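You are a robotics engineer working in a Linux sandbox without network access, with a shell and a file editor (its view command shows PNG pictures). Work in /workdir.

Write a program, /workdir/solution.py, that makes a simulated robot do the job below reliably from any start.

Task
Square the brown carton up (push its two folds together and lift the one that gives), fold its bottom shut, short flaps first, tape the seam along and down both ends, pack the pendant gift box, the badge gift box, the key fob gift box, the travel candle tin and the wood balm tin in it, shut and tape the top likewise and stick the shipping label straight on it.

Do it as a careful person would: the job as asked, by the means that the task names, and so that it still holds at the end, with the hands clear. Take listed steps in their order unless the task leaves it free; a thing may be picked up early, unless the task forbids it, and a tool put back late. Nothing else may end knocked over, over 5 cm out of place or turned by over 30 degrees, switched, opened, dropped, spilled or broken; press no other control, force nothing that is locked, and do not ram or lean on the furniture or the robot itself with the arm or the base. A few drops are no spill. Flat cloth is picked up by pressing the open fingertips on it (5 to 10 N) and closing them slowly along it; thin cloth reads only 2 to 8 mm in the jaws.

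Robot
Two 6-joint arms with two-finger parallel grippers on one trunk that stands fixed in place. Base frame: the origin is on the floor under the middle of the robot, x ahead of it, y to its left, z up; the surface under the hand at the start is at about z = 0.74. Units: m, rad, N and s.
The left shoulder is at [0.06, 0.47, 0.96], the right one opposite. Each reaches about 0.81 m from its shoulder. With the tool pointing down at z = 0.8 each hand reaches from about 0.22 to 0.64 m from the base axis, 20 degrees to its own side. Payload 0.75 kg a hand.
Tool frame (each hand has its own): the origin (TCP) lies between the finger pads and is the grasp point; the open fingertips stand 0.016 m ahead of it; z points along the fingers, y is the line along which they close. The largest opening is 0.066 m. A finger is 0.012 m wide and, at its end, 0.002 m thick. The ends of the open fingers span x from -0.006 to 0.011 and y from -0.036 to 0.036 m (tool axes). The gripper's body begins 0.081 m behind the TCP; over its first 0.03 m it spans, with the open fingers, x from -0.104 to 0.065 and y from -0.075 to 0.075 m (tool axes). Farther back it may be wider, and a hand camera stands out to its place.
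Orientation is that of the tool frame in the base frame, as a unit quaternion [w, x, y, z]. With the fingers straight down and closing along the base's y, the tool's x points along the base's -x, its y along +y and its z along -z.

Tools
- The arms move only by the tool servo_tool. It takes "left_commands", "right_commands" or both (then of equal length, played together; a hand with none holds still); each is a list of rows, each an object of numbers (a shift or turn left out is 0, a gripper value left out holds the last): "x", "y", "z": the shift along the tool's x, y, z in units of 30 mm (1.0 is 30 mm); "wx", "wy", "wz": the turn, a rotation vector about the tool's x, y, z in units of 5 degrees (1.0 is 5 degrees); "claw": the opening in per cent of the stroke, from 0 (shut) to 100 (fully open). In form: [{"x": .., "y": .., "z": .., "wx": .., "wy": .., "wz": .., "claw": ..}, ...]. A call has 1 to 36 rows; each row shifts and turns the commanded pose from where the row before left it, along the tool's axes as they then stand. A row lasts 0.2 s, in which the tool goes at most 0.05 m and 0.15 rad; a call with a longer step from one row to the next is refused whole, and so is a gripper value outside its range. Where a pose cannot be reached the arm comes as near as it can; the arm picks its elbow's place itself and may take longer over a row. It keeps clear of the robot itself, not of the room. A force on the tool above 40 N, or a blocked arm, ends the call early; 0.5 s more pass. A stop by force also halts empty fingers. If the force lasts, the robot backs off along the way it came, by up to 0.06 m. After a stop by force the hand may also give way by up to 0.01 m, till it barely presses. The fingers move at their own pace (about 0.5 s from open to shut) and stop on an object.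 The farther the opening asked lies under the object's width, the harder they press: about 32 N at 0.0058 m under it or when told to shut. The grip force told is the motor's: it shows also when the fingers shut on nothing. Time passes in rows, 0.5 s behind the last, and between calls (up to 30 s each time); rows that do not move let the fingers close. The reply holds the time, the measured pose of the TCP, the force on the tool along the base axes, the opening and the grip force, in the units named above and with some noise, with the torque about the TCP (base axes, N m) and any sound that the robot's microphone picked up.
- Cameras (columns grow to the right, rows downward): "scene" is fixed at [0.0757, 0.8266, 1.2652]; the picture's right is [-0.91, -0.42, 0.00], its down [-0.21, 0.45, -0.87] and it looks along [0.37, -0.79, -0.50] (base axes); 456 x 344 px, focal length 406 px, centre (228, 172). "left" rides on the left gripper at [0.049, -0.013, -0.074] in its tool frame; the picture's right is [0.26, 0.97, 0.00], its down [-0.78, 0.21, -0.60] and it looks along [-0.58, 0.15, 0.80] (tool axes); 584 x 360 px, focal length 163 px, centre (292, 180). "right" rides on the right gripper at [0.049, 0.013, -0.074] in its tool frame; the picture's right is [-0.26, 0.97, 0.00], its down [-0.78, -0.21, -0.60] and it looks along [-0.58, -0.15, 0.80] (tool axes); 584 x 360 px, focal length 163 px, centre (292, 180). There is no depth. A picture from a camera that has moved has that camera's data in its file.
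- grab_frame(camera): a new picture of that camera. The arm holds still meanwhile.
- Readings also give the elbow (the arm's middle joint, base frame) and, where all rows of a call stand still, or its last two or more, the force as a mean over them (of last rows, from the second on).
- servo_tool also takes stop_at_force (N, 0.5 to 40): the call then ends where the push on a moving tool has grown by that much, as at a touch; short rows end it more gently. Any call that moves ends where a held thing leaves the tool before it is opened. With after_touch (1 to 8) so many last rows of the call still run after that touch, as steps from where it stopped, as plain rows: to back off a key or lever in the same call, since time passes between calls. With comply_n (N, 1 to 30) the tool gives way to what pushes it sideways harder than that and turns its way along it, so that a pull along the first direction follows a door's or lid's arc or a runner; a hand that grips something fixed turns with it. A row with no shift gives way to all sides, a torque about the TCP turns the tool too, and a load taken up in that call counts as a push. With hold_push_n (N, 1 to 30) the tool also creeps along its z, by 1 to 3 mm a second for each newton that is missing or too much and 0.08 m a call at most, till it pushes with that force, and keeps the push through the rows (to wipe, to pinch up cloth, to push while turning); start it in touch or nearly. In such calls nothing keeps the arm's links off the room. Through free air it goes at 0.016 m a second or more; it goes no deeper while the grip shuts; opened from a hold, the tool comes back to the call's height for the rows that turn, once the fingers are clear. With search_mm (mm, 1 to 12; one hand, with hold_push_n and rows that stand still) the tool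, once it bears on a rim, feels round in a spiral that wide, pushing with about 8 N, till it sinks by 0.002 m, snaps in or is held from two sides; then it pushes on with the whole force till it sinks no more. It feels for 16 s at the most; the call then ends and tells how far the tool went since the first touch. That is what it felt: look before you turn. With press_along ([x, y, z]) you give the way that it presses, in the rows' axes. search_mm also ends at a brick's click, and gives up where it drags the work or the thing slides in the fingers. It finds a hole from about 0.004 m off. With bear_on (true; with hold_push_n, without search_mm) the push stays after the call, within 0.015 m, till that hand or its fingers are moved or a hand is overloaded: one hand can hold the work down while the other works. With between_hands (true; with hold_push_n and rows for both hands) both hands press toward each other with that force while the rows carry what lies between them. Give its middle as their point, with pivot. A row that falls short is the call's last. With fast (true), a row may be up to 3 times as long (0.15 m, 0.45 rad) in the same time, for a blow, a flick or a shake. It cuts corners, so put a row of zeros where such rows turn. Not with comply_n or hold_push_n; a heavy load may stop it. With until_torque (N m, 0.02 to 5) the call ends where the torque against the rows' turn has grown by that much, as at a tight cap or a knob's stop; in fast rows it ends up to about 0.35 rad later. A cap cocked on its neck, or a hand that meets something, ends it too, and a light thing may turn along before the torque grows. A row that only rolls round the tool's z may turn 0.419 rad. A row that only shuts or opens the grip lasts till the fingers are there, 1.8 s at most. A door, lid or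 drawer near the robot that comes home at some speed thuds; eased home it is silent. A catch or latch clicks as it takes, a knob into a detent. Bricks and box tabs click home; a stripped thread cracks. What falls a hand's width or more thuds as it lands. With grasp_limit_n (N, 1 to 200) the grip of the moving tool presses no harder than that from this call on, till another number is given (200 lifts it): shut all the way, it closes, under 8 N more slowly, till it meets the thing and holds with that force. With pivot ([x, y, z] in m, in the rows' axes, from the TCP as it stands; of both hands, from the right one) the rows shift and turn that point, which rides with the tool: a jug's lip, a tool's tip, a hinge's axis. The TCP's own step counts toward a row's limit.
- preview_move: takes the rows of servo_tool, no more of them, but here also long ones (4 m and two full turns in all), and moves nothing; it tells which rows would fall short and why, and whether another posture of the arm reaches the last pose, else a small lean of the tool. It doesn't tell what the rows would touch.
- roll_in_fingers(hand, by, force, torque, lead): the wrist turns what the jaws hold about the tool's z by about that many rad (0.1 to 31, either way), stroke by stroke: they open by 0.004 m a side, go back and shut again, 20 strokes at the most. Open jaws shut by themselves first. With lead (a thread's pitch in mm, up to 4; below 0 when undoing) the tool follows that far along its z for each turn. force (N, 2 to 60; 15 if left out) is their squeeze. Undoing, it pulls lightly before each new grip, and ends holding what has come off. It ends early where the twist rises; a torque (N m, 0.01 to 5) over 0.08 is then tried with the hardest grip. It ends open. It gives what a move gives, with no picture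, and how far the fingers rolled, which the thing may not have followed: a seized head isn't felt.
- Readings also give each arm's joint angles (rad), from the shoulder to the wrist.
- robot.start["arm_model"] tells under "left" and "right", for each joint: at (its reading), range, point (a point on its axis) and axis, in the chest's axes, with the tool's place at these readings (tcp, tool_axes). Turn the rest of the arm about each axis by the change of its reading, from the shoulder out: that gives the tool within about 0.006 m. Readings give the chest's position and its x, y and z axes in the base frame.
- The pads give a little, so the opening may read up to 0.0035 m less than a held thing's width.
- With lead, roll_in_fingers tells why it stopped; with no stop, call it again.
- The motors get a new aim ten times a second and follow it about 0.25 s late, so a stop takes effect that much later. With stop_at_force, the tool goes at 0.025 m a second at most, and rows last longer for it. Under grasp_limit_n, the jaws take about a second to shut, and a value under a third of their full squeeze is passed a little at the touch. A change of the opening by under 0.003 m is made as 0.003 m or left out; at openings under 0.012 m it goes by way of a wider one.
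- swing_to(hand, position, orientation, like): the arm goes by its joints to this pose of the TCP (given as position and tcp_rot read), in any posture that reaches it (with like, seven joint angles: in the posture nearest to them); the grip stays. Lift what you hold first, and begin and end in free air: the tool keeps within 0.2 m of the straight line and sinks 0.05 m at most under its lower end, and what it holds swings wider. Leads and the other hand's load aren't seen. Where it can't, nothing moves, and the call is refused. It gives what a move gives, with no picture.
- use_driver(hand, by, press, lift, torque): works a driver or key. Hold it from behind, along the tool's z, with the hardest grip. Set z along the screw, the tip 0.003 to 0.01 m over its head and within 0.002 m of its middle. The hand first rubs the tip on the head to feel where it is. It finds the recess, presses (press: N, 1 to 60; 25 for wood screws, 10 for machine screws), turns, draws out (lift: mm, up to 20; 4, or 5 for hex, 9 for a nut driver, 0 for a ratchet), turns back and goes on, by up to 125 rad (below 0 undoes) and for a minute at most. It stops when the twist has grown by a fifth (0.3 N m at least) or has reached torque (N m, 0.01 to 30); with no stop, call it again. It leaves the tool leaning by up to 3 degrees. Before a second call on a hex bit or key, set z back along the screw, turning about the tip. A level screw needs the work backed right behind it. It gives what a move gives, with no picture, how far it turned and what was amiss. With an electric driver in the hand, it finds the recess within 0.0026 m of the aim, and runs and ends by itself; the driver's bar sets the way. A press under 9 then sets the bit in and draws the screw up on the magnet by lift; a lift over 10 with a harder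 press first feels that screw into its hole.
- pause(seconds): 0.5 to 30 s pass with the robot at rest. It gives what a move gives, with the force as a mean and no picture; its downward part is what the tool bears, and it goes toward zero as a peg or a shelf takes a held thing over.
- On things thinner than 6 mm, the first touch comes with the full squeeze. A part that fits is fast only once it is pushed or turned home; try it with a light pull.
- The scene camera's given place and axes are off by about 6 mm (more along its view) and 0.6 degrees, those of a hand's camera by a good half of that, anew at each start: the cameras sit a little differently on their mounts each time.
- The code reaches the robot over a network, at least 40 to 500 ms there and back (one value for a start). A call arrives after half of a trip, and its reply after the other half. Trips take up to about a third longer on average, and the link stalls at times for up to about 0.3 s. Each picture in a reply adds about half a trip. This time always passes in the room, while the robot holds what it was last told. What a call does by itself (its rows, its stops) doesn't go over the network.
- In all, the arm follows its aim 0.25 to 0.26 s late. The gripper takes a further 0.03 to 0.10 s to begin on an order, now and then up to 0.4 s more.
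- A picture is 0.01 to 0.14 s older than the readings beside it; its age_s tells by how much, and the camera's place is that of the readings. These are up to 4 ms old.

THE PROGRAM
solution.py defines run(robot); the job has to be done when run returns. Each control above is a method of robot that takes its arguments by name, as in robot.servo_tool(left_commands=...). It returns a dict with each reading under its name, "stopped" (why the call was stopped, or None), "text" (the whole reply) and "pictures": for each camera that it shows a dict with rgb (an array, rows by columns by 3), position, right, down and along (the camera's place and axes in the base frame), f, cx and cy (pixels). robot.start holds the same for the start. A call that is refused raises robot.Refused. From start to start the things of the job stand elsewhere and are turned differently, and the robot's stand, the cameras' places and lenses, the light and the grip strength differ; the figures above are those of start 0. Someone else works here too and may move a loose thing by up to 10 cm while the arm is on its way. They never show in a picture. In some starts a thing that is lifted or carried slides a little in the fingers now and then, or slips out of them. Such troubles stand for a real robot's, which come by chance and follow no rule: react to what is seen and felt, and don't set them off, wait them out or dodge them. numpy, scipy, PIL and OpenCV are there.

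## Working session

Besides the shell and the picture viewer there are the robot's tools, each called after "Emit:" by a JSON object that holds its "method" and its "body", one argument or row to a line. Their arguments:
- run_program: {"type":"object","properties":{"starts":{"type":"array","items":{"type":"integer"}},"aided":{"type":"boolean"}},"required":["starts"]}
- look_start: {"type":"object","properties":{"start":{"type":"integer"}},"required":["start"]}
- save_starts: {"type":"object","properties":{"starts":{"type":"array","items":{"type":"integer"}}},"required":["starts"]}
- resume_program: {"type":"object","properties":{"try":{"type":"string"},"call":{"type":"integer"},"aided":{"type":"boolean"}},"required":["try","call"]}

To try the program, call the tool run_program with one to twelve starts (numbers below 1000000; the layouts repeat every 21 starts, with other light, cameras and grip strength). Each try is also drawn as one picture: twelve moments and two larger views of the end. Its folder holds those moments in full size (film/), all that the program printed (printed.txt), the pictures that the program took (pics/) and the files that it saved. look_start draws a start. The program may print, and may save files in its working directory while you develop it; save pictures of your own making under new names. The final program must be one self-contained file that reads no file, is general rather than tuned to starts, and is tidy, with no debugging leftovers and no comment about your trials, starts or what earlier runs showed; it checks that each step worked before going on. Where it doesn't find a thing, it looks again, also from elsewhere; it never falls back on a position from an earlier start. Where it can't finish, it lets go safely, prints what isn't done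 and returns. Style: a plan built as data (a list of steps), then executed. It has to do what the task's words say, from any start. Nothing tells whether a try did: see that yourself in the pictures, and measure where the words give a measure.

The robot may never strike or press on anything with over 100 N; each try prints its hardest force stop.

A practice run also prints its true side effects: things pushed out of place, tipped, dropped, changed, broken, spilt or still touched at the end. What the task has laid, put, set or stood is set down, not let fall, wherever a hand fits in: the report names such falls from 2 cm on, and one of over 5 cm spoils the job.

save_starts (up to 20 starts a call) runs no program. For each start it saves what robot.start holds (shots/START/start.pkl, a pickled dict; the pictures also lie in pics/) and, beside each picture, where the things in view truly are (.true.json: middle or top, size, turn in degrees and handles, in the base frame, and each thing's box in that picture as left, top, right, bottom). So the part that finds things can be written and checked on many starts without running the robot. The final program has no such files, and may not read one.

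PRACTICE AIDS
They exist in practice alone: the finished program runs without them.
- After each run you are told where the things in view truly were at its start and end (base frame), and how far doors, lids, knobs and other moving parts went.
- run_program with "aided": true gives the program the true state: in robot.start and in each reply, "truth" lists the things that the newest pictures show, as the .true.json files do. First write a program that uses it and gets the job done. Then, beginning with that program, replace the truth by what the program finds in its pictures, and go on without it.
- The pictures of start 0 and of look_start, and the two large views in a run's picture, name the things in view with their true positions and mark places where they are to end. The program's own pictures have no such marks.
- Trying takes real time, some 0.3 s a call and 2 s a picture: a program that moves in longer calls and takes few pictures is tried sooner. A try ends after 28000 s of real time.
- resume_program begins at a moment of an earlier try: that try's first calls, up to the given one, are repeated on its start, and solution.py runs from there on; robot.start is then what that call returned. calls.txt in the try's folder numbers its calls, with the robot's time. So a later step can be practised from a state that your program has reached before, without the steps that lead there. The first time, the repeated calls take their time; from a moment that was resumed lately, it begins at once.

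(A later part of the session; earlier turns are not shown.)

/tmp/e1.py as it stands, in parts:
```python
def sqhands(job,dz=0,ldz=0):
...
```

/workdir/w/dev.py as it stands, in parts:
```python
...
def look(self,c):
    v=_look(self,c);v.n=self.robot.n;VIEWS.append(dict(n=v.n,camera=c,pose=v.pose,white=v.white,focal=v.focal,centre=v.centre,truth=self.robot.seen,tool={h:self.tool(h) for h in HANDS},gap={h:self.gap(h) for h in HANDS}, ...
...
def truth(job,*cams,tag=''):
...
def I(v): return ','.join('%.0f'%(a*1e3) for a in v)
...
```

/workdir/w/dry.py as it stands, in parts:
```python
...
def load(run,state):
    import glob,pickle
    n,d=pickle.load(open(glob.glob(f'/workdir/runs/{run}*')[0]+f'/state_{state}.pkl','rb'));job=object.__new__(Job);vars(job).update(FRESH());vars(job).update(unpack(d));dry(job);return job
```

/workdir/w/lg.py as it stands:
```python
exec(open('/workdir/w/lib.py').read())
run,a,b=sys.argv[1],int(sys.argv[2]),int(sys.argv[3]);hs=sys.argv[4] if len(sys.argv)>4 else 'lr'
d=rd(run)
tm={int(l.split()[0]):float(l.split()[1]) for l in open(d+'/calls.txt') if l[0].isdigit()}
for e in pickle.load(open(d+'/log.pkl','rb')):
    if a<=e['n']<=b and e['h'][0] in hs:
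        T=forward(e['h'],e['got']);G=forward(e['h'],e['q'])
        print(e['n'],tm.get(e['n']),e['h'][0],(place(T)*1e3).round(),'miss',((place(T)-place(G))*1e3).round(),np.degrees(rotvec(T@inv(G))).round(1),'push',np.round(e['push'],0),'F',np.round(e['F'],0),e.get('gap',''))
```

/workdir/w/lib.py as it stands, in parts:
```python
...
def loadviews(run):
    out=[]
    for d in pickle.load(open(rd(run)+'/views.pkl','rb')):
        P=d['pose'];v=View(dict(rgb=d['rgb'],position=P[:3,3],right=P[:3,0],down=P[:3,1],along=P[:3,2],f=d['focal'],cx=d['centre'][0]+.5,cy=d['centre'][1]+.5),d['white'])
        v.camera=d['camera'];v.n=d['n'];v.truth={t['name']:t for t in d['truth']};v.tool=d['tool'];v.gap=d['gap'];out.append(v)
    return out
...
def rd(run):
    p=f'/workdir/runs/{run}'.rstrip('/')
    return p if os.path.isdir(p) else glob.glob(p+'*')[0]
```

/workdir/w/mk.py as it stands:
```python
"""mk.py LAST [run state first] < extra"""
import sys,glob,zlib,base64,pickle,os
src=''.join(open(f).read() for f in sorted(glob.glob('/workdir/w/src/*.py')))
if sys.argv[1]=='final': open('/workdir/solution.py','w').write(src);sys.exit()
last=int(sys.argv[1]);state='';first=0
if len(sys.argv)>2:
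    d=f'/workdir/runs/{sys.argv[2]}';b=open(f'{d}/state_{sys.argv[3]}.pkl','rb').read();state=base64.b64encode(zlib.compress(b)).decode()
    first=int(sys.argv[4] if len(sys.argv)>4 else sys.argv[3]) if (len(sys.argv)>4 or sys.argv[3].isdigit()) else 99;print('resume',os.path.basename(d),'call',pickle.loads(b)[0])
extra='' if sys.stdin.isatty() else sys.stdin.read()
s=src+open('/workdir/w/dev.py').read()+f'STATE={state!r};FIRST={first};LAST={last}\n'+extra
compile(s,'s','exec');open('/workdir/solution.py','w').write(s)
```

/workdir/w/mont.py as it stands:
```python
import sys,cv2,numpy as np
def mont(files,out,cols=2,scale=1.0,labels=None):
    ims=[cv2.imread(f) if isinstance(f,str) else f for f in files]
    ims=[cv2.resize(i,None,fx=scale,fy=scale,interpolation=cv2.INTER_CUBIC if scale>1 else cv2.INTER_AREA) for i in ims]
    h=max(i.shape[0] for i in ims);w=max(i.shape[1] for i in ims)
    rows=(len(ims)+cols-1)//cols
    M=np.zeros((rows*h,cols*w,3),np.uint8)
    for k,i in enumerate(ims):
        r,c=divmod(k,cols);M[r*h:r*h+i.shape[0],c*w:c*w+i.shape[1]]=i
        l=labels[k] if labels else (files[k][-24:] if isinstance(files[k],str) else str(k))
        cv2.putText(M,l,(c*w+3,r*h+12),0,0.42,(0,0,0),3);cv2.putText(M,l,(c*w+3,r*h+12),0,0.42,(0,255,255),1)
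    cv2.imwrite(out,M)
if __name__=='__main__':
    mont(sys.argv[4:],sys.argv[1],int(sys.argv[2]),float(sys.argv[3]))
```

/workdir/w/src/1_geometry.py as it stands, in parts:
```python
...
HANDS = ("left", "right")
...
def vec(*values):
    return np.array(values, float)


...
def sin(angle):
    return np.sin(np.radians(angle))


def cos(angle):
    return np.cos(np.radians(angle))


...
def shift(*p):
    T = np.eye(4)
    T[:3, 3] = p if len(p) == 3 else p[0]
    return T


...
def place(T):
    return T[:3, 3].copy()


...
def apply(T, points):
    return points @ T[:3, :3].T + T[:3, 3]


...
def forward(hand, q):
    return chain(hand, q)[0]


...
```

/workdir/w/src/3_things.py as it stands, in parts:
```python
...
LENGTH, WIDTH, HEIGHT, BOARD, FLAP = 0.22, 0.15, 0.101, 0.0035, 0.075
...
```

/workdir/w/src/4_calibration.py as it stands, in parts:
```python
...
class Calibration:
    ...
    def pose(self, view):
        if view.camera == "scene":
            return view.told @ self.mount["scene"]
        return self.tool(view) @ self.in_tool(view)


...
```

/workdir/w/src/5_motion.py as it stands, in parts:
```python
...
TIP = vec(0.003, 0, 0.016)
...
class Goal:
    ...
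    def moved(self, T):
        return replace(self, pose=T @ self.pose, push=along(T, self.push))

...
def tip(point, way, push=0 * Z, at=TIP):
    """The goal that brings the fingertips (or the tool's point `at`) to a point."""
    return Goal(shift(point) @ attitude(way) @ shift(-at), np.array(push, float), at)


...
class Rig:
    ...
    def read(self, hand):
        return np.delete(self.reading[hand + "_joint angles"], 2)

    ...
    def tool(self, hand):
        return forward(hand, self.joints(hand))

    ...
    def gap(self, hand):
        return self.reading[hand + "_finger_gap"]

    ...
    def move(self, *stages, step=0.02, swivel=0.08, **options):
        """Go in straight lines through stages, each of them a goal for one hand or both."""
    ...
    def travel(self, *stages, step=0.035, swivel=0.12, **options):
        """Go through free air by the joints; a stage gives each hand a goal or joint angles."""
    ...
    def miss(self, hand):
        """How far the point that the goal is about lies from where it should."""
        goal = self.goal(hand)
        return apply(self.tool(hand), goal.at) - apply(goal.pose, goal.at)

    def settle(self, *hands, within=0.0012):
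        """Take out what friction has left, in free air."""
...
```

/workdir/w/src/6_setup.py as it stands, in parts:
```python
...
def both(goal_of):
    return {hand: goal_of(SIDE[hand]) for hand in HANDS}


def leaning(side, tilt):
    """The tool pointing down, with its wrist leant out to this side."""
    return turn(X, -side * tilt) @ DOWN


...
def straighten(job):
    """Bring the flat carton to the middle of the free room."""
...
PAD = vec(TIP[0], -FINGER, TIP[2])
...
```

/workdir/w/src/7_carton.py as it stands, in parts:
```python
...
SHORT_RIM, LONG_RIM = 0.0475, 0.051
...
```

Emit:
{"method": "resume_program", "body": {
  "try": "090_start10",
  "call": 41,
  "aided": true
}}

```text
start 10: the program ran to its end; ended at 173 s after 73 calls; force stops 0; side effects: none; picture: runs/092_start10/film.png
truly, at the start (base frame, m): brown carton middle [0.425, 0.105, 0.742], turned -90.0 degrees; pendant gift box middle [0.31, 0.295, 0.753], turned -86.0 degrees; brown carton inside top [0.38, 0.105, 0.818], turned -90.0 degrees; badge gift box middle [0.315, 0.39, 0.756], turned -96.0 degrees; key fob gift box middle [0.395, 0.3, 0.751], turned -93.0 degrees; travel candle tin middle [0.405, 0.4, 0.759], turned -90.0 degrees; wood balm tin middle [0.435, -0.39, 0.752], turned -90.0 degrees; shipping label middle [0.54, 0.34, 0.815], turned -90.0 degrees; brown carton back bottom flap middle [0.336, -0.045, 0.751], turned to 0.0 degrees (shut 90.0, open 0.0); brown carton back wall middle [0.425, -0.045, 0.751], turned to 178.0 degrees (shut 90.0, open 0.0); brown carton front bottom flap middle [0.336, 0.105, 0.742], turned to 0.0 degrees (shut 90.0, open 0.0); brown carton left bottom flap middle [0.34, 0.14, 0.748], turned to 0.0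 degrees (shut 90.0, open 0.0); brown carton left wall middle [0.425, 0.14, 0.748], turned to 2.0 degrees (shut 90.0, open 0.0); brown carton back top flap middle [0.514, -0.045, 0.751], turned to 0.0 degrees (shut 90.0, open 0.0); brown carton front top flap middle [0.514, 0.105, 0.742], turned to 0.0 degrees (shut 90.0, open 0.0); brown carton left top flap middle [0.51, 0.14, 0.748], turned to 0.0 degrees (shut 90.0, open 0.0)
truly, at the end (base frame, m): brown carton middle [0.404, 0.075, 0.742], turned -88.0 degrees; pendant gift box middle [0.31, 0.295, 0.753], turned -86.0 degrees; brown carton inside top [0.359, 0.074, 0.818], turned -88.0 degrees; badge gift box middle [0.315, 0.39, 0.756], turned -96.0 degrees; key fob gift box middle [0.395, 0.3, 0.751], turned -93.0 degrees; travel candle tin middle [0.405, 0.4, 0.759], turned -90.0 degrees; wood balm tin middle [0.435, -0.39, 0.752], turned -90.0 degrees; shipping label middle [0.54, 0.34, 0.815], turned -90.0 degrees; brown carton back wall middle [0.409, -0.074, 0.751], turned to 178.0 degrees (shut 90.0, open 0.0); brown carton left wall middle [0.402, 0.11, 0.748], turned to 2.0 degrees (shut 90.0, open 0.0); brown carton back bottom flap middle [0.32, -0.078, 0.751], turned to 0.0 degrees (shut 90.0, open 0.0); brown carton back top flap middle [0.498, -0.071, 0.751], turned to 0.0 degrees (shut 90.0, open 0.0); brown carton left top flap middle [0.487, 0.113, 0.748], turned to 0.0 degrees (shut 90.0, open 0.0); red tape gun middle [0.449, -0.283, 0.769], turned 5.0 degrees; brown carton left bottom flap middle [0.318, 0.107, 0.748], turned to 0.0 degrees (shut 90.0, open 0.0); label feeder middle [0.566, 0.34, 0.777], turned -90.0 degrees
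truly, parts that move: brown carton back bottom flap turns from 90 (shut) to 0 (open) degrees: 0 at the start, 0 to 0 on the way, 0 at the end; brown carton back wall turns from 90 (shut) to 0 (open) degrees: 178 at the start, 170.3 to 178 on the way, 178 at the end; brown carton front bottom flap turns from 90 (shut) to 0 (open) degrees: 0 at the start, 0 to 0.1 on the way, 0.1 at the end; brown carton left bottom flap turns from 90 (shut) to 0 (open) degrees: 0 at the start, 0 to 0 on the way, 0 at the end; brown carton left wall turns from 90 (shut) to 0 (open) degrees: 2 at the start, 2 to 9.7 on the way, 2 at the end; brown carton back top flap turns from 90 (shut) to 0 (open) degrees: 0 at the start, 0 to 0 on the way, 0 at the end; brown carton front top flap turns from 90 (shut) to 0 (open) degrees: 0 at the start, 0 to 0 on the way, 0 at the end; brown carton left top flap turns from 90 (shut) to 0 (open) degrees: 0 at the start, 0 to 0 on the way, 0 at the end
trial 0.002 32 20 8
58 touch w [2.0] c 409,97,742 tilt 0 missL -1,4,-1 R 0,-1,-1 tipR 411,-163,746 F -7,7,11 -5,-4,2
60 (2, 6) w [2.0] c 410,102,742 tilt 0 missL -0,4,-2 R -2,5,1 tipR 409,-157,748 F -6,11,14 -0,-5,-4
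62 (2, 12) w [2.3] c 410,101,742 tilt 0 missL -1,3,-1 R -0,4,2 tipR 411,-158,749 F -4,15,1 1,-12,-3
64 (4, 12) w [3.4] c 410,99,742 tilt 0 missL -0,2,-1 R -0,3,-1 tipR 411,-159,751 F -0,12,-0 2,-10,-5
66 (7, 14) w [6.4] c 410,99,742 tilt 0 missL -1,1,-1 R -0,2,-1 tipR 410,-159,759 F -2,13,-2 0,-13,-5
68 (12, 12) w [9.7] c 410,99,743 tilt 1 missL -1,1,-1 R 1,1,0 tipR 412,-158,772 F -1,9,-2 -0,-10,-4
70 end w [2.0] c 408,99,742 tilt 0 missL 0,0,-0 R 0,-2,-0 tipR 411,-176,846 F 0,0,-4 0,0,-4
trial 0.0045 32 20 8
81 touch w [2.0] c 408,99,742 tilt 0 missL -1,2,-2 R 2,-1,1 tipR 412,-161,750 F -5,4,6 -6,-4,2
83 (2, 6) w [2.0] c 409,102,742 tilt 0 missL -1,2,-1 R 1,3,2 tipR 411,-157,751 F -5,9,9 0,-5,-3
85 (2, 12) w [2.0] c 409,102,742 tilt 0 missL -1,2,-1 R 2,3,2 tipR 412,-157,751 F -3,14,-0 1,-12,-3
87 (4, 12) w [2.0] c 409,101,743 tilt 0 missL -0,1,-1 R 1,2,-0 tipR 410,-157,754 F -1,14,-1 3,-12,-5
89 (7, 14) w [2.0] c 409,100,745 tilt 1 missL -1,-0,-0 R 0,1,-1 tipR 410,-158,761 F 0,14,-3 -2,-13,-5
91 (12, 12) w [2.0] c 410,101,749 tilt 3 missL -0,0,-1 R 2,-0,-0 tipR 412,-157,774 F 2,10,-3 -1,-11,-5
93 end w [2.0] c 408,101,742 tilt 0 missL 3,-0,2 R -0,1,0 tipR 409,-171,849 F 0,0,-4 -0,1,-5
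trial 0.007 32 20 8
102 touch w [2.0] c 408,101,742 tilt 0 missL -1,3,-1 R 0,-0,-2 tipR 409,-158,750 F -6,5,9 -6,-4,3
104 (2, 6) w [2.0] c 408,104,742 tilt 0 missL 0,2,-1 R -2,3,-0 tipR 407,-155,751 F -5,11,12 0,-6,-3
106 (2, 12) w [2.0] c 404,79,742 tilt 0 missL -17,-23,-0 R -13,27,6 tipR 396,-131,757 F -1,1,-2 -1,0,-3
108 (4, 12) w [2.0] c 404,78,742 tilt 0 missL -16,-23,0 R -12,25,6 tipR 397,-132,762 F -1,-0,-3 -0,-0,-4
110 (7, 14) w [2.0] c 404,77,742 tilt 0 missL -16,-25,2 R -16,30,6 tipR 393,-127,771 F -0,1,-3 -0,-0,-4
112 (12, 12) w [2.0] c 404,77,742 tilt 0 missL -14,-22,2 R -15,27,3 tipR 394,-128,780 F 3,-1,-4 -0,0,-5
114 end w [2.0] c 404,75,742 tilt 0 missL 1,-0,0 R 1,-0,-2 tipR 410,-170,850 F 1,-0,-5 -0,0,-4
```

```bash
cd /workdir; cat > /tmp/e2.py <<'E'
def wall(job):
    r=job.rig;r.look('scene');T=r.robot.T;return [t['now'] if 'back' not in k else 180-t['now'] for k,t in T.items() if 'wall' in k and t['n']==r.robot.n][0]
def trial(job,dz=0,lt=32,rt=20,press=8,lc=0,forces=(9,13,17,21)):
    rig=job.rig;straighten(job);hands0=sqhands(job,dz);print('trial dz',dz,lt,rt,press,'claw',lc,end=': ')
    def hands(*a):
        h=hands0(*a);h['left']=replace(h['left'],pose=h['left'].pose@shift(0,lc*.00033,0),at=TIP-vec(0,lc*.00033,0));return h
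    rig.travel(hands(2, 0, lt, rt, 0, 0, 0, 0.012, 0.1), claw={"left": lc, "right": 100})
    rig.move(hands(2, 0, lt, rt, 0, 0, 0, 0.012, 0.012))
    rig.settle(*HANDS)
    rig.move(hands(2, 0, lt, rt, 0, 0, 0, 0.006), hands(2, 0, lt, rt, 0, 0, 4), step=0.004)
    rig.move(hands(2,6,lt,rt,0,0,press),step=.004);print('g%.1f zL %.1f zR %.1f'%(rig.gap('left')*1e3,apply(rig.tool('left'),TIP)[2]*1e3-740,apply(rig.tool('right'),PAD)[2]*1e3-740),end=' ')
    for s in forces:
        rig.move(hands(5,s,lt,rt,0,0,press),step=.004);w=wall(job);print('%d:%.1f'%(s,w),end=' ')
        if w>3.2 or rig.miss('right')[1]>.012: break
    print('miss',I(rig.miss('right')))
    rig.move(hands(2,4,lt,rt,0,0,4),hands(2,0,lt,rt,0,0,0,.012),hands(2,0,lt,rt,0,0,0,.012,.1),step=.008)
E
(cat /tmp/e1.py /tmp/e2.py; cat <<'E'
def extra(job):
    for dz,lc,lt in ((0,6,32),(0,10,32),(0,0,50),(.001,0,32),(.002,0,32),(.003,0,32),(.0045,0,32),(.001,6,32),(.003,6,32),(.0045,6,32),(-.002,6,32)):
        trial(job,dz,lc=lc,lt=lt)
E
) | python3 w/mk.py 0 090_start10 1
```

```text
resume 090_start10 call 41
```

Emit:
{"method": "resume_program", "body": {
  "try": "090_start10",
  "call": 41,
  "aided": true
}}

```text
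start 10: the program ran to its end; ended at 390 s after 231 calls; force stops 0; side effects: none; picture: runs/093_start10/film.png
truly, at the start (base frame, m): brown carton middle [0.425, 0.105, 0.742], turned -90.0 degrees; pendant gift box middle [0.31, 0.295, 0.753], turned -86.0 degrees; brown carton inside top [0.38, 0.105, 0.818], turned -90.0 degrees; badge gift box middle [0.315, 0.39, 0.756], turned -96.0 degrees; key fob gift box middle [0.395, 0.3, 0.751], turned -93.0 degrees; travel candle tin middle [0.405, 0.4, 0.759], turned -90.0 degrees; wood balm tin middle [0.435, -0.39, 0.752], turned -90.0 degrees; shipping label middle [0.54, 0.34, 0.815], turned -90.0 degrees; brown carton back bottom flap middle [0.336, -0.045, 0.751], turned to 0.0 degrees (shut 90.0, open 0.0); brown carton back wall middle [0.425, -0.045, 0.751], turned to 178.0 degrees (shut 90.0, open 0.0); brown carton front bottom flap middle [0.336, 0.105, 0.742], turned to 0.0 degrees (shut 90.0, open 0.0); brown carton left bottom flap middle [0.34, 0.14, 0.748], turned to 0.0 degrees (shut 90.0, open 0.0); brown carton left wall middle [0.425, 0.14, 0.748], turned to 2.0 degrees (shut 90.0, open 0.0); brown carton back top flap middle [0.514, -0.045, 0.751], turned to 0.0 degrees (shut 90.0, open 0.0); brown carton front top flap middle [0.514, 0.105, 0.742], turned to 0.0 degrees (shut 90.0, open 0.0); brown carton left top flap middle [0.51, 0.14, 0.748], turned to 0.0 degrees (shut 90.0, open 0.0)
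truly, at the end (base frame, m): brown carton middle [0.406, 0.101, 0.742], turned -91.0 degrees; pendant gift box middle [0.31, 0.295, 0.753], turned -86.0 degrees; brown carton inside top [0.361, 0.101, 0.819], turned -91.0 degrees; badge gift box middle [0.315, 0.39, 0.756], turned -96.0 degrees; key fob gift box middle [0.396, 0.3, 0.751], turned -94.0 degrees; travel candle tin middle [0.405, 0.4, 0.759], turned -90.0 degrees; wood balm tin middle [0.435, -0.39, 0.752], turned -90.0 degrees; shipping label middle [0.54, 0.34, 0.815], turned -90.0 degrees; brown carton left wall middle [0.407, 0.136, 0.748], turned to 2.0 degrees (shut 90.0, open 0.0); brown carton back wall middle [0.403, -0.049, 0.751], turned to 178.0 degrees (shut 90.0, open 0.0); brown carton left top flap middle [0.492, 0.134, 0.748], turned to 0.0 degrees (shut 90.0, open 0.0); brown carton left bottom flap middle [0.322, 0.137, 0.748], turned to 0.0 degrees (shut 90.0, open 0.0); brown carton back top flap middle [0.492, -0.051, 0.751], turned to 0.1 degrees (shut 90.0, open 0.0); brown carton back bottom flap middle [0.314, -0.048, 0.751], turned to 0.0 degrees (shut 90.0, open 0.0); red tape gun middle [0.449, -0.283, 0.769], turned 5.0 degrees; brown carton front top flap middle [0.495, 0.099, 0.742], turned to -0.0 degrees (shut 90.0, open 0.0)
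truly, parts that move: brown carton back bottom flap turns from 90 (shut) to 0 (open) degrees: 0 at the start, 0 to 0 on the way, 0 at the end; brown carton back wall turns from 90 (shut) to 0 (open) degrees: 178 at the start, 174.5 to 178 on the way, 178 at the end; brown carton front bottom flap turns from 90 (shut) to 0 (open) degrees: 0 at the start, 0 to 0.1 on the way, 0.1 at the end; brown carton left bottom flap turns from 90 (shut) to 0 (open) degrees: 0 at the start, 0 to 0 on the way, 0 at the end; brown carton left wall turns from 90 (shut) to 0 (open) degrees: 2 at the start, 2 to 5.5 on the way, 2 at the end; brown carton back top flap turns from 90 (shut) to 0 (open) degrees: 0 at the start, 0 to 0.1 on the way, 0.1 at the end; brown carton front top flap turns from 90 (shut) to 0 (open) degrees: 0 at the start, 0 to 0 on the way, -0 at the end; brown carton left top flap turns from 90 (shut) to 0 (open) degrees: 0 at the start, 0 to 0 on the way, 0 at the end
trial dz 0 32 20 8 claw 6: g3.4 zL -0.1 zR 6.0 9:2.0 13:2.0 17:2.1 21:5.5 miss 2,5,3
trial dz 0 32 20 8 claw 10: g5.3 zL 0.9 zR 8.0 9:2.0 13:5.4 miss -2,8,4
trial dz 0 50 20 8 claw 0:     # MOVED key fob g 99 396,299,751 -93.0 -> 100 401,291,751 -94.0
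g0.0 zL 12.1 zR 8.2 9:2.0 miss -10,19,5
    # MOVED key fob g 103 402,287,751 -93.0 -> 104 396,290,751 -95.0
trial dz 0.001 32 20 8 claw 0: g0.0 zL -0.9 zR 6.1 9:2.0 13:2.0 17:2.0 21:2.0 miss -1,4,1
trial dz 0.002 32 20 8 claw 0: g0.0 zL -1.5 zR 8.0 9:2.0 13:5.1 miss 1,4,2
trial dz 0.003 32 20 8 claw 0: g0.0 zL -1.7 zR 8.6 9:2.0 13:4.1 miss -2,4,0
trial dz 0.0045 32 20 8 claw 0: g0.0 zL -1.0 zR 10.5 9:2.0 13:2.0 17:4.0 miss -1,4,1
trial dz 0.001 32 20 8 claw 6: g3.0 zL -0.6 zR 6.3 9:2.0 13:4.6 miss -4,5,2
    # MOVED key fob g 203 397,294,751 -94.0 -> 204 396,300,751 -94.0
trial dz 0.003 32 20 8 claw 6: g3.4 zL -0.1 zR 8.4 9:2.0 13:4.8 miss -1,5,1
trial dz 0.0045 32 20 8 claw 6: g3.4 zL 0.2 zR 9.4 9:2.0 13:5.1 miss -3,4,0
trial dz -0.002 32 20 8 claw 6: g3.4 zL 0.2 zR 3.7 9:2.0 13:2.0 17:2.0 21:2.1 miss -1,4,2
```

```bash
cd /workdir; python3 w/lg.py 090_start11 107 137 | cut -c1-150; sed -n 110,125p runs/090_start11/calls.txt | cut -c1-200; echo; python3 w/lg.py 090_start8 64 78 r| cut -c1-150
```

```text
107 185.7 l [ 353.  208. 1046.] miss [0. 2. 1.] [ 0.  -0.3  0.2] push [0. 0. 0.] F [ 0.  0. -4.] 65.9
107 185.7 r [ 353. -225. 1047.] miss [-0. -1.  2.] [ 0.  -0.2 -0.3] push [0. 0. 0.] F [5. 3. 1.] 65.9
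111 190.2 l [377. 129. 957.] miss [-2. -1.  1.] [-0.2  0.3 -0.4] push [0. 0. 0.] F [ 1. -1.  2.] 65.9
111 190.2 r [ 386. -195.  956.] miss [-0. -0. -0.] [-0.   0.3  0.2] push [0. 0. 0.] F [2. 0. 3.] 65.9
112 192.3 l [378. 110. 847.] miss [-0.  1.  1.] [-0.6  0.4 -0. ] push [0. 0. 0.] F [-4.  2.  4.] 65.9
112 192.3 r [ 388. -173.  859.] miss [ 2.  1. 13.] [ 2.3 -1.1  0.4] push [0. 0. 0.] F [-7. -5. 18.] 66.2
113 193.1 l [380. 110. 844.] miss [ 1.  0. -2.] [ 0.2 -0.   0.1] push [0. 0. 0.] F [-3.  0. -1.] 65.9
113 193.1 r [ 388. -174.  858.] miss [ 2.  0. 12.] [ 2.1 -1.1  0.1] push [0. 0. 0.] F [-3. -5. 26.] 66.2
114 193.8 l [380. 109. 846.] miss [ 1. -0.  0.] [ 0.  -0.3  0. ] push [0. 0. 0.] F [ 2. -1. -5.] 65.9
114 193.8 r [ 389. -175.  858.] miss [ 3. -1. 12.] [ 1.8 -0.9 -0. ] push [0. 0. 0.] F [ -6. -10.  36.] 66.2
118 197.2 r [ 389. -175.  858.] miss [ 2. -1. 12.] [ 2. -1.  0.] push [0. 0. 0.] F [ 0. -4. 16.] 66.2
119 198.8 l [383.  99. 846.] miss [4. 4. 0.] [-0.   0.5  0.6] push [  0. -10.   0.] F [-4. 17. -1.] 65.3
119 198.8 r [ 391. -160.  861.] miss [ 5. -0. 15.] [ 2.4 -1.  -0.2] push [-0. 10.  0.] F [ -5. -14.  14.] 65.9
120 205.5 l [417. 128. 939.] miss [-1.  0. -0.] [-0.3 -0.7 -0.3] push [ -0. -10.   0.] F [-5. 12.  1.] 65.9
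120 205.5 r [ 418. -130.  938.] miss [-0. -2. -1.] [ 0.  -0.5  0.2] push [ 0. 10.  0.] F [ -6. -14.   2.] 65.9
121 206.7 l [417. 128. 913.] miss [-1.  0.  1.] [-0.1 -0.5 -0.3] push [  0. -10.   0.] F [-4. 13.  2.] 65.6
121 206.7 r [ 418. -129.  913.] miss [-0. -1.  0.] [-0.1 -0.7  0.5] push [ 0. 10.  0.] F [ -6. -14.   2.] 65.9
122 208.1 l [419. 129. 900.] miss [1. 1. 2.] [-0.2 -0.7 -0.1] push [  0. -10.   0.] F [-4. 14.  2.] 65.6
122 208.1 r [ 418. -129.  900.] miss [-0. -1.  1.] [ 0.2 -0.7  0.4] push [ 0. 10.  0.] F [ -5. -14.   3.] 65.9
123 211.3 l [417. 141. 901.] miss [-1. -1.  1.] [-0.3 -0.1 -0.2] push [0. 0. 0.] F [ 5. -3. -4.] 65.9
123 211.3 r [ 417. -142.  901.] miss [-1.  0.  1.] [ 0.3 -0.1  0.3] push [0. 0. 0.] F [ 6.  2. -5.] 65.9
124 213.3 l [ 416.  173. 1012.] miss [-2. -0.  1.] [-0.2  0.2 -0.2] push [0. 0. 0.] F [ 0.  0. -4.] 65.9
124 213.3 r [ 417. -173. 1012.] miss [-1.  1.  1.] [ 0.3 -0.1  0.4] push [0. 0. 0.] F [ 1.  1. -4.] 65.9
125 217.1 l [ 352.  227. 1047.] miss [-1.  1.  2.] [-0.3 -0.  -0. ] push [0. 0. 0.] F [ 0. -0. -4.] 65.9
125 217.1 r [ 351. -205. 1047.] miss [-2. -0.  2.] [ 0.1  0.2 -0. ] push [0. 0. 0.] F [ 2.  1. -2.] 65.9
129 219.5 l [ 387.  161. 1017.] miss [-0.  1. -0.] [-0.1  0.1  0.3] push [0. 0. 0.] F [ 1. -0.  4.] 0.0
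129 219.5 r [ 371. -156. 1017.] miss [-1.  0. -1.] [-0.3  0.2  0.1] push [0. 0. 0.] F [ 1. -1.  3.] 0.0
130 220.7 l [386. 144. 980.] miss [-0.  0. -0.] [ 0.1  0.1 -0.1] push [0. 0. 0.] F [ 1. -0.  2.] 0.0
130 220.7 r [ 371. -138.  980.] miss [-2.  0.  0.] [-0.1  0.   0.1] push [0. 0. 0.] F [ 0. -0.  2.] 0.0
131 224.3 l [385.  72. 912.] miss [ 2. -5. 13.] [-1.6 -0.8  0.3] push [0. 0. 0.] F [-1.  1.  0.] 0.0
131 224.3 r [378. -71. 905.] miss [2. 1. 7.] [ 1.  -0.6 -0.4] push [0. 0. 0.] F [-5. -6.  5.] 0.0
132 226.7 l [385.  99. 974.] miss [0. 0. 0.] [-0.2  0.1  0.2] push [0. 0. 0.] F [-6.  6. -2.] 0.0
132 226.7 r [374. -93. 975.] miss [-1.  1.  0.] [ 0.2 -0.2 -0.1] push [0. 0. 0.] F [-5. -7. -2.] 0.0
133 228.0 l [385. 100. 960.] miss [1. 1. 1.] [-0.  -0.2  0.1] push [0. 0. 0.] F [1. 0. 4.] 55.6
133 228.0 r [375. -94. 961.] miss [ 0. -1.  2.] [-0.  -0.4  0. ] push [0. 0. 0.] F [-0. -1.  4.] 55.6
134 230.2 l [393.  87. 923.] miss [  8. -11.  35.] [-4.1 -2.8 -0.1] push [0. 0. 0.] F [-0.  2. 34.] 55.6
134 230.2 r [378. -87. 907.] miss [ 3.  6. 20.] [ 2.4 -1.6  0.2] push [0. 0. 0.] F [-2. -2. 22.] 54.0
135 231.6 l [401. 109. 903.] miss [16.  3. 16.] [-1.6 -1.6  2.7] push [0. 0. 0.] F [ 4.  2. 11.] 26.7
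135 231.6 r [378. -91. 909.] miss [ 3. 10. 21.] [ 2.7 -1.9  0.2] push [0. 0. 0.] F [-5. -5. 17.] 25.9
136 232.9 l [402. 114. 904.] miss [17.  5. 17.] [-1.9 -1.7  2.8] push [0. 0. 0.] F [ 0.  6. 13.] 7.3
136 232.9 r [378. -95. 912.] miss [ 3.  9. 24.] [ 3.  -2.1  0.4] push [0. 0. 0.] F [-6. -6. 18.] 5.9
110 186.0 s grab_frame
111 190.2 s servo_tool
112 192.3 s servo_tool
113 193.1 s servo_tool
114 193.8 s servo_tool
115 194.8 s servo_tool
116 195.6 s swing_to
117 196.4 s swing_to
118 197.2 s servo_tool
119 198.8 s servo_tool
120 205.5 s servo_tool
121 206.7 s servo_tool
122 208.1 s servo_tool
123 211.3 s servo_tool
124 213.3 s servo_tool
125 217.1 s servo_tool

64 114.5 r [ 378. -192.  956.] miss [-2. -0.  0.] [0.  0.5 0.3] push [0. 0. 0.] F [ 2. -0.  3.] 66.0
65 116.5 r [ 381. -171.  853.] miss [1. 1. 7.] [ 1.4 -0.5  0.2] push [0. 0. 0.] F [-5. -3. 10.] 66.0
66 117.2 r [ 381. -170.  853.] miss [0. 2. 7.] [ 1.4 -0.5  0.5] push [0. 0. 0.] F [-3. -3. 14.] 66.0
67 118.1 r [ 381. -171.  852.] miss [ 0. -0.  6.] [ 1.1 -0.4  0.2] push [0. 0. 0.] F [-2. -4. 20.] 66.0
68 118.8 r [ 381. -171.  852.] miss [ 1. -0.  6.] [ 0.7 -0.7  0. ] push [0. 0. 0.] F [-2. -5. 25.] 66.0
69 120.4 r [ 385. -156.  855.] miss [4. 1. 9.] [ 0.7 -0.9 -0.5] push [ 0. 10.  0.] F [ -6. -14.  21.] 66.0
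70 127.2 r [ 420. -131.  924.] miss [  2.  -3. -15.] [-2.6 -0.1 -0.9] push [ 0. 10.  0.] F [ -6. -13.   1.] 66.0
71 128.3 r [ 420. -131.  900.] miss [  2.  -3. -13.] [-2.2 -0.2 -1. ] push [ 0. 10.  0.] F [ -2. -13.   1.] 66.0
72 129.7 r [ 421. -129.  891.] miss [ 3. -1. -7.] [-1.1  1.2 -1.3] push [ 0. 10.  0.] F [ -4. -11.   8.] 66.0
73 132.9 r [ 417. -144.  887.] miss [ -1.  -2. -13.] [-2.2  1.1 -0.9] push [0. 0. 0.] F [ 4.  2. -4.] 66.0
74 134.9 r [ 422. -173.  999.] miss [  4.  -0. -11.] [-1.8  0.7 -1.4] push [0. 0. 0.] F [ 0.  1. -4.] 66.0
75 138.9 r [ 351. -206. 1047.] miss [-2. -1.  2.] [ 0.1 -0.   0. ] push [0. 0. 0.] F [ 1.  2. -2.] 66.0
```

View /workdir/runs/090_start11/film.png

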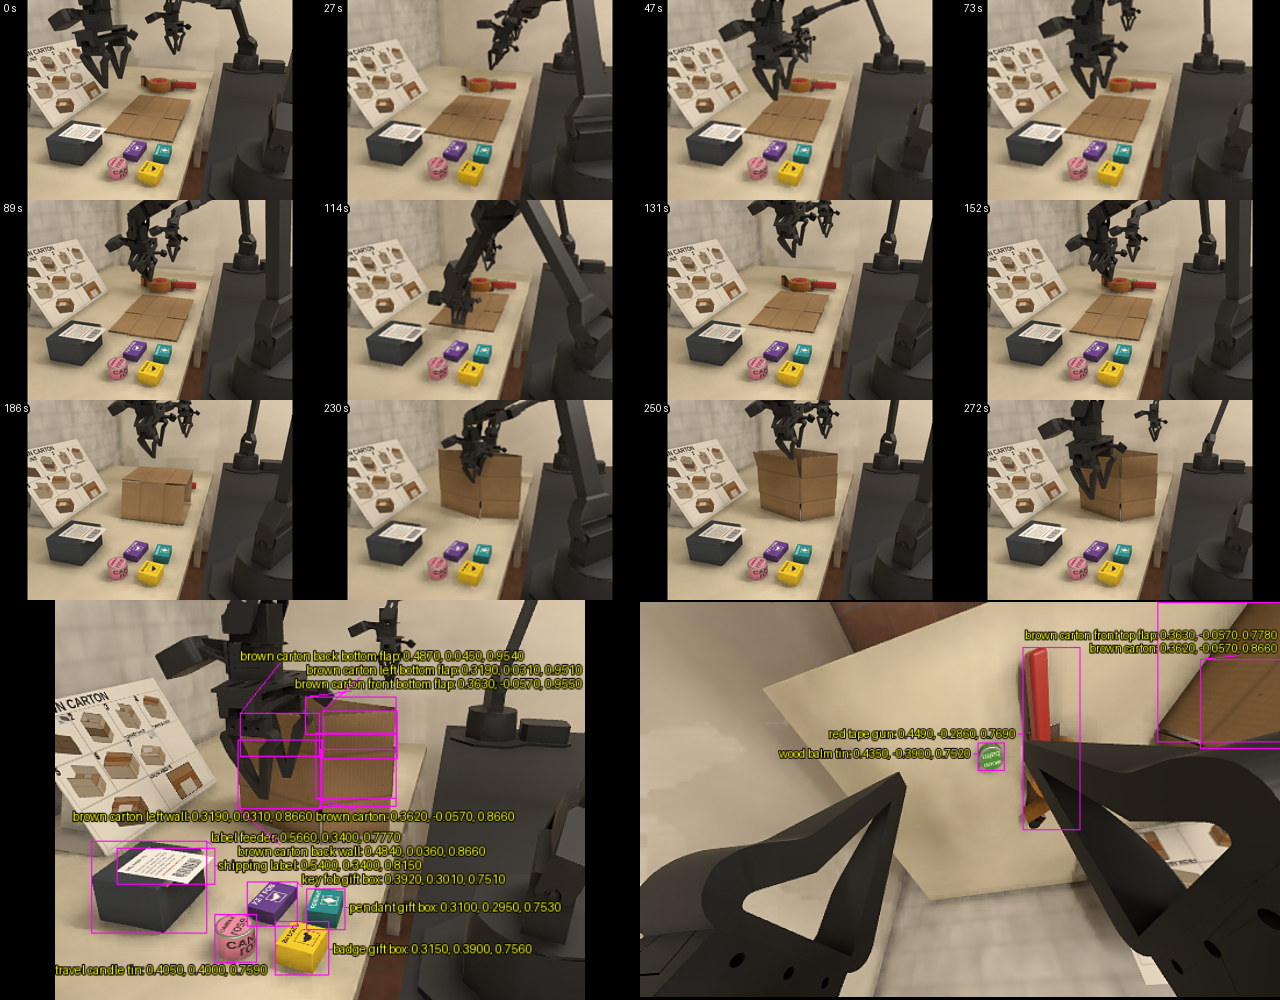

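```bash
cd /workdir; python3 - <<'E'
exec(open('/workdir/w/lib.py').read())
for run in ['090_start%d'%s for s in (1,2,3,6,8,9,11)]:
    L=pickle.load(open(rd(run)+'/log.pkl','rb'));out=[];prev={}
    for e in L:
        h=e['h'];T=forward(h,e['got']);G=forward(h,e['q'])
        p=prev.get(h)
        if p is not None and abs(norm(e['push'])-10)<.01 and norm(p['push'])<.01 and e['gap']>60 and abs(e['push'][2])<1:
            T=forward(h,p['got']);G=forward(h,p['q']);out.append('%d%s %s m%.0f F%.0f'%(p['n'],h[0],(place(G)*1e3).round().astype(int),(T-G)[2,3]*1e3,p['F'][2]))
        prev[h]=e
    g=[e['truth']['red tape gun'] for e in L if 'red tape gun' in e['truth']][0]
    print(run,g['centre'],g['yaw'],g['handles']);print('   ',' | '.join(out))
V=[v for v in loadviews('090_start11') if 126<=v.n<=128]
for v in V: print(v.n,{k[13:]:(t.get('centre'),t.get('yaw'),t.get('now')) for k,t in v.truth.items() if 'carton' in k})
cv2.imwrite('/workdir/w/a.png',np.hstack([cv2.resize(v.rgb[...,::-1],(584,360)) for v in V]))
E
python3 w/lg.py 090_start8 79 88 | cut -c1-150
```

```text
090_start1 [0.449, -0.283, 0.769] 5.0 [[0.357, -0.308, 0.769]]
    127l [382 105 846] m-1 F-6 | 128r [ 389 -178  846] m8 F34 | 313l [426 138 901] m0 F3 | 315r [ 447 -145  901] m-1 F3 | 328l [380 162 848] m0 F-7 | 330r [ 376 -122  848] m-2 F-3
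090_start2 [0.499, -0.283, 0.769] 5.0 [[0.407, -0.308, 0.769]]
    76l [385 115 846] m1 F2 | 76r [ 381 -168  846] m8 F28 | 261l [429 139 901] m0 F2 | 261r [ 444 -145  901] m0 F3 | 273l [383 161 848] m-0 F4 | 275r [ 377 -122  848] m0 F-6
090_start3 [0.449, -0.283, 0.769] 5.0 [[0.357, -0.308, 0.769]]
    74l [388 113 846] m-0 F2 | 76r [ 386 -171  846] m9 F33 | 257l [426 136 901] m-0 F2 | 259r [ 452 -147  901] m2 F-4 | 272l [381 164 848] m-1 F4 | 274r [ 384 -119  848] m1 F4
090_start6 [0.449, -0.283, 0.769] 5.0 [[0.357, -0.308, 0.769]]
    68l [384 113 846] m-0 F-4 | 68r [ 383 -171  846] m8 F28 | 242l [425 136 901] m-0 F2 | 243r [ 446 -148  901] m1 F1 | 256l [381 163 848] m0 F3 | 256r [ 379 -121  848] m1 F4
090_start8 [0.449, -0.283, 0.769] 5.0 [[0.357, -0.308, 0.769]]
    66l [381 112 846] m-0 F2 | 68r [ 380 -171  846] m6 F25 | 246l [425 134 901] m1 F-3 | 246r [ 446 -149  901] m2 F1 | 258l [381 163 848] m1 F4 | 261r [ 383 -121  848] m2 F-4
090_start9 [0.449, -0.283, 0.769] 5.0 [[0.357, -0.308, 0.769]]
    70l [385 109 846] m1 F3 | 70r [ 382 -174  846] m9 F31
090_start11 [0.449, -0.283, 0.769] 5.0 [[0.357, -0.308, 0.769]]
    114l [379 109 846] m0 F-5 | 118r [ 386 -174  846] m12 F16
126 {'': ([0.303, 0.006, 0.866], -93.0, None), 'inside': (None, -93.0, None), 'right bottom flap': ([0.373, -0.114, 0.951], None, 0.4), 'left bottom flap': ([0.386, 0.109, 0.951], None, -0.4), 'right wall': ([0.373, -0.114, 0.866], None, 86.7), 'left wall': ([0.386, 0.109, 0.866], None, 86.7), 'front bottom flap': ([0.303, 0.006, 0.955], None, 0.8), 'back bottom flap': ([0.456, -0.011, 0.955], None, -0.0), 'right top flap': ([0.373, -0.114, 0.782], None, 0.1), 'back wall': ([0.456, -0.011, 0.866], None, 93.3)}
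127 {'': ([0.303, 0.006, 0.866], -93.0, None), 'inside': (None, -93.0, None), 'right bottom flap': ([0.373, -0.114, 0.951], None, 0.4), 'left bottom flap': ([0.386, 0.109, 0.951], None, -0.4), 'right wall': ([0.373, -0.114, 0.866], None, 86.7), 'left wall': ([0.386, 0.109, 0.866], None, 86.7), 'front bottom flap': ([0.303, 0.006, 0.955], None, 0.8), 'back bottom flap': ([0.456, -0.011, 0.955], None, -0.0), 'right top flap': ([0.373, -0.114, 0.782], None, 0.1), 'back wall': ([0.456, -0.011, 0.866], None, 93.3)}
128 {'': ([0.303, 0.006, 0.866], -93.0, None), 'inside': (None, -93.0, None), 'right bottom flap': ([0.373, -0.114, 0.951], None, 0.4), 'left bottom flap': ([0.386, 0.109, 0.951], None, -0.4), 'right wall': ([0.373, -0.114, 0.866], None, 86.7), 'left wall': ([0.386, 0.109, 0.866], None, 86.7), 'front bottom flap': ([0.303, 0.006, 0.955], None, 0.8), 'back bottom flap': ([0.456, -0.011, 0.955], None, -0.0), 'right top flap': ([0.373, -0.114, 0.782], None, 0.1), 'back wall': ([0.456, -0.011, 0.866], None, 93.3)}
79 141.0 l [ 392.  160. 1018.] miss [-1.  2.  1.] [0.  0.6 0.1] push [0. 0. 0.] F [ 0. -0.  3.] 0.0
79 141.0 r [ 376. -158. 1016.] miss [-1. -1. -2.] [-0.4  0.1 -0. ] push [0. 0. 0.] F [-0. -0.  3.] 0.0
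80 142.2 l [390. 143. 981.] miss [-2.  1.  1.] [ 0.2  0.2 -0.4] push [0. 0. 0.] F [-0. -0.  3.] 0.0
80 142.2 r [ 376. -141.  978.] miss [-2.  0. -2.] [-0.1  0.2  0.2] push [0. 0. 0.] F [ 2. -0.  2.] 0.0
81 145.8 l [387.  71. 906.] miss [-2. -5.  7.] [-1.2 -0.2 -0. ] push [0. 0. 0.] F [-4.  1.  1.] 0.0
81 145.8 r [380. -69. 904.] miss [-1.  5.  5.] [ 0.8 -0.6 -0.2] push [0. 0. 0.] F [-4. -2.  3.] 0.0
82 148.3 l [390.  98. 977.] miss [1. 1. 3.] [-0.3  0.1  0.2] push [0. 0. 0.] F [-5.  6. -2.] 0.0
82 148.3 r [380. -96. 975.] miss [ 0. -0.  0.] [-0.2  0.1 -0.2] push [0. 0. 0.] F [-5. -5. -1.] 0.0
83 149.6 l [390.  99. 960.] miss [0. 3. 0.] [ 0.1  0.2 -0.1] push [0. 0. 0.] F [ 0. -0.  2.] 56.1
83 149.6 r [379. -96. 958.] miss [-1. -1. -1.] [-0.1  0.2  0.3] push [0. 0. 0.] F [ 0. -0.  3.] 56.1
84 151.7 l [388.  95. 893.] miss [-1. -2.  6.] [-0.7  0.1 -0.1] push [0. 0. 0.] F [ 0. -0.  6.] 56.1
84 151.7 r [379. -94. 891.] miss [-1.  2.  3.] [0.5 0.1 0.3] push [0. 0. 0.] F [0. 1. 5.] 56.4
88 156.0 l [388. 101. 890.] miss [-2. -3.  3.] [-0.5 -0.  -0.4] push [0. 0. 0.] F [-1. -2.  5.] 25.2
88 156.0 r [ 379. -101.  889.] miss [-1.  2.  1.] [ 0.5 -0.2 -0.2] push [0. 0. 0.] F [-5. -5. -1.] 25.5
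```

View /workdir/w/a.png

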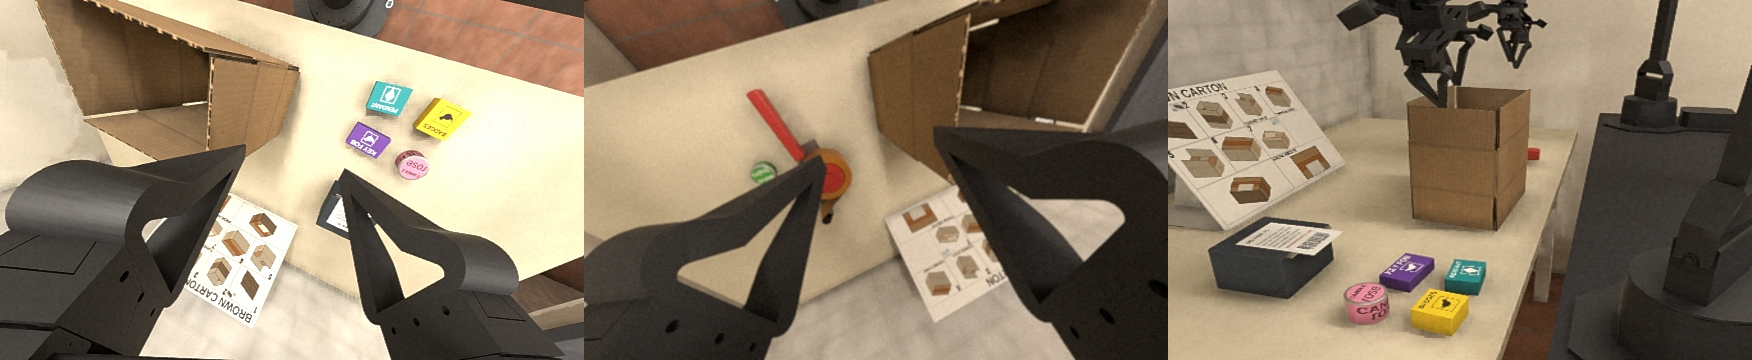

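```bash
cd /workdir; cat > /tmp/e3.py <<'E'
def snap(job,tag):
    r=job.rig;r.look('scene');T={k[13:]:t for k,t in r.robot.T.items() if 'carton' in k and t['n']==r.robot.n}
    print(r.robot.n,tag,I(T['']['centre']) if '' in T else '',T.get('',{}).get('yaw'),T.get('',{}).get('tilt'),{''.join(w[0] for w in k.split()):round(t['now']) for k,t in T.items() if 'now' in t and (abs(t['now'])>1.5)},'miss',I(r.miss('left')),I(r.miss('right')))
def extra(job):
    rig, deck = job.rig, job.carton.deck()
    def pushing(angle, radius, tilt, gap=0.003):
        inward, height = radius * sin(angle) - gap * cos(angle), radius * cos(angle) + gap * sin(angle)
        return both(lambda s: tip(vec(0, s * (LENGTH / 2 - inward), SHORT_RIM + height), leaning(s, tilt)).moved(deck))
    def astride(inward, height, tilt, frame=deck):
        return both(lambda s: tip(vec(0, s * (LENGTH / 2 - inward), SHORT_RIM + height), leaning(s, tilt)).moved(frame))
    rig.travel(pushing(-20, 0.1, 45), claw=0)
    rig.move(pushing(-15, 0.06, 55))
    for a in range(0, 91, 15): rig.move(pushing(a, 0.055, 55 - 0.3 * a),step=.012);snap(job,a)
    for a in range(100, 131, 10): rig.move(pushing(a, 0.05, 28 - (a - 90) / 4), step=0.012);snap(job,a)
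    rig.move(*[pushing(a, 0.05, 22) for a in range(120, 50, -15)], astride(0.016, 0.045, 8));snap(job,'up')
E
python3 w/mk.py 2 090_start11 3 < /tmp/e3.py
```

```text
resume 090_start11 call 128
```

Emit:
{"method": "resume_program", "body": {
  "try": "090_start11",
  "call": 128,
  "aided": true
}}

```text
start 11: the program ran to its end; ended at 235 s after 26 calls; force stops 1, the hardest at 49 N; side effects: order carton left bottom is still touched; order carton back bottom is still touched; picture: runs/094_start11/film.png
truly, at the start (base frame, m): brown carton middle [0.425, 0.105, 0.742], turned -90.0 degrees; pendant gift box middle [0.31, 0.295, 0.753], turned -86.0 degrees; brown carton inside top [0.38, 0.105, 0.818], turned -90.0 degrees; badge gift box middle [0.315, 0.39, 0.756], turned -96.0 degrees; key fob gift box middle [0.395, 0.3, 0.751], turned -93.0 degrees; travel candle tin middle [0.405, 0.4, 0.759], turned -90.0 degrees; wood balm tin middle [0.435, -0.39, 0.752], turned -90.0 degrees; shipping label middle [0.54, 0.34, 0.815], turned -90.0 degrees; brown carton back bottom flap middle [0.336, -0.045, 0.751], turned to 0.0 degrees (shut 90.0, open 0.0); brown carton back wall middle [0.425, -0.045, 0.751], turned to 178.0 degrees (shut 90.0, open 0.0); brown carton front bottom flap middle [0.336, 0.105, 0.742], turned to 0.0 degrees (shut 90.0, open 0.0); brown carton back top flap middle [0.514, -0.045, 0.751], turned to 0.0 degrees (shut 90.0, open 0.0); brown carton left bottom flap middle [0.34, 0.14, 0.748], turned to 0.0 degrees (shut 90.0, open 0.0); label feeder middle [0.566, 0.34, 0.777], turned -90.0 degrees; brown carton left wall middle [0.425, 0.14, 0.748], turned to 2.0 degrees (shut 90.0, open 0.0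); brown carton front top flap middle [0.514, 0.105, 0.742], turned to 0.0 degrees (shut 90.0, open 0.0)
truly, at the end (base frame, m): brown carton middle [0.311, -0.003, 0.87], turned -42.0 degrees; pendant gift box middle [0.31, 0.295, 0.753], turned -86.0 degrees; brown carton inside top [0.361, 0.051, 0.919], turned -42.0 degrees; badge gift box middle [0.315, 0.39, 0.756], turned -96.0 degrees; key fob gift box middle [0.392, 0.301, 0.751], turned -97.0 degrees; travel candle tin middle [0.405, 0.4, 0.759], turned -90.0 degrees; wood balm tin middle [0.435, -0.39, 0.752], turned -90.0 degrees; shipping label middle [0.54, 0.34, 0.815], turned -90.0 degrees; brown carton left bottom flap middle [0.303, 0.08, 0.961], turned to 1.2 degrees (shut 90.0, open 0.0); brown carton right bottom flap middle [0.467, -0.069, 0.953], turned to 1.4 degrees (shut 90.0, open 0.0); brown carton back bottom flap middle [0.46, 0.019, 0.962], turned to -0.4 degrees (shut 90.0, open 0.0); brown carton front bottom flap middle [0.309, -0.009, 0.959], turned to -0.5 degrees (shut 90.0, open 0.0); brown carton left wall middle [0.304, 0.086, 0.876], turned to 51.1 degrees (shut 90.0, open 0.0); brown carton right wall middle [0.468, -0.064, 0.868], turned to 51.1 degrees (shut 90.0, open 0.0); brown carton back wall middle [0.461, 0.025, 0.874], turned to 128.9 degrees (shut 90.0, open 0.0); brown carton left top flap middle [0.305, 0.092, 0.791], turned to 0.2 degrees (shut 90.0, open 0.0)
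truly, parts that move: brown carton back bottom flap turns from 90 (shut) to 0 (open) degrees: 0 at the start, -0.7 to 0 on the way, -0.4 at the end; brown carton back wall turns from 90 (shut) to 0 (open) degrees: 178 at the start, 45 to 178 on the way, 128.9 at the end; brown carton front bottom flap turns from 90 (shut) to 0 (open) degrees: 0 at the start, -2.1 to 0.8 on the way, -0.5 at the end; brown carton back top flap turns from 90 (shut) to 0 (open) degrees: 0 at the start, -0.6 to 1 on the way, 0.9 at the end; brown carton left bottom flap turns from 90 (shut) to 0 (open) degrees: 0 at the start, -0.4 to 7.3 on the way, 1.2 at the end; brown carton left wall turns from 90 (shut) to 0 (open) degrees: 2 at the start, 2 to 135 on the way, 51.1 at the end; brown carton front top flap turns from 90 (shut) to 0 (open) degrees: 0 at the start, -0.2 to 0.2 on the way, 0.2 at the end; brown carton left top flap turns from 90 (shut) to 0 (open) degrees: 0 at the start, 0 to 0.2 on the way, 0.2 at the end
132 0 303,9,866 -93.0 90 {'rw': 85, 'lw': 85, 'bw': 95} miss -0,0,-0 -1,1,0
134 15 307,11,866 -81.0 90 {'rbf': 6, 'lbf': 6, 'rw': 73, 'lw': 73, 'bw': 107} miss 4,4,-0 1,-3,-1
136 30 306,14,866 -63.0 90 {'rbf': 4, 'lbf': 4, 'rw': 53, 'lw': 53, 'bw': 127} miss 2,2,0 -0,-1,-1
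138 45 306,15,866 -54.0 90 {'rbf': 3, 'lbf': 4, 'rw': 42, 'lw': 42, 'bw': 138} miss 3,2,0 1,-1,0
140 60 305,19,866 -49.0 90 {'rbf': 2, 'lbf': 2, 'lw': 35, 'bw': 145} miss 2,2,1 1,-1,-0
142 75 308,21,866 -48.0 90 {'rbf': 2, 'lw': 32, 'bw': 148} miss 3,3,0 1,-1,0
144 90 310,20,866 -46.0 90 {'rbf': 2, 'lbf': 2, 'lw': 29, 'bw': 151} miss 3,2,0 2,-2,0
146 100 309,18,867 -45.0 90 {'lw': 31, 'bw': 149} miss 3,1,4 1,2,2
148 110 309,17,866 -45.0 90 {'rbf': 2, 'lbf': 3, 'lw': 31, 'bw': 149} miss 4,-1,13 0,-1,0
150 120 309,17,866 -45.0 90 {'rbf': 2, 'lbf': 4, 'lw': 31, 'fbf': -2, 'bw': 149} miss 4,-5,21 0,0,2
152 130 309,16,866 -45.0 90 {'lbf': 2, 'lw': 32, 'bw': 148} miss 5,-7,25 2,1,7
154 up 311,-3,870 -42.0 87 {'rw': 51, 'lw': 51, 'bw': 129} miss 1,1,0 -1,0,-0
```

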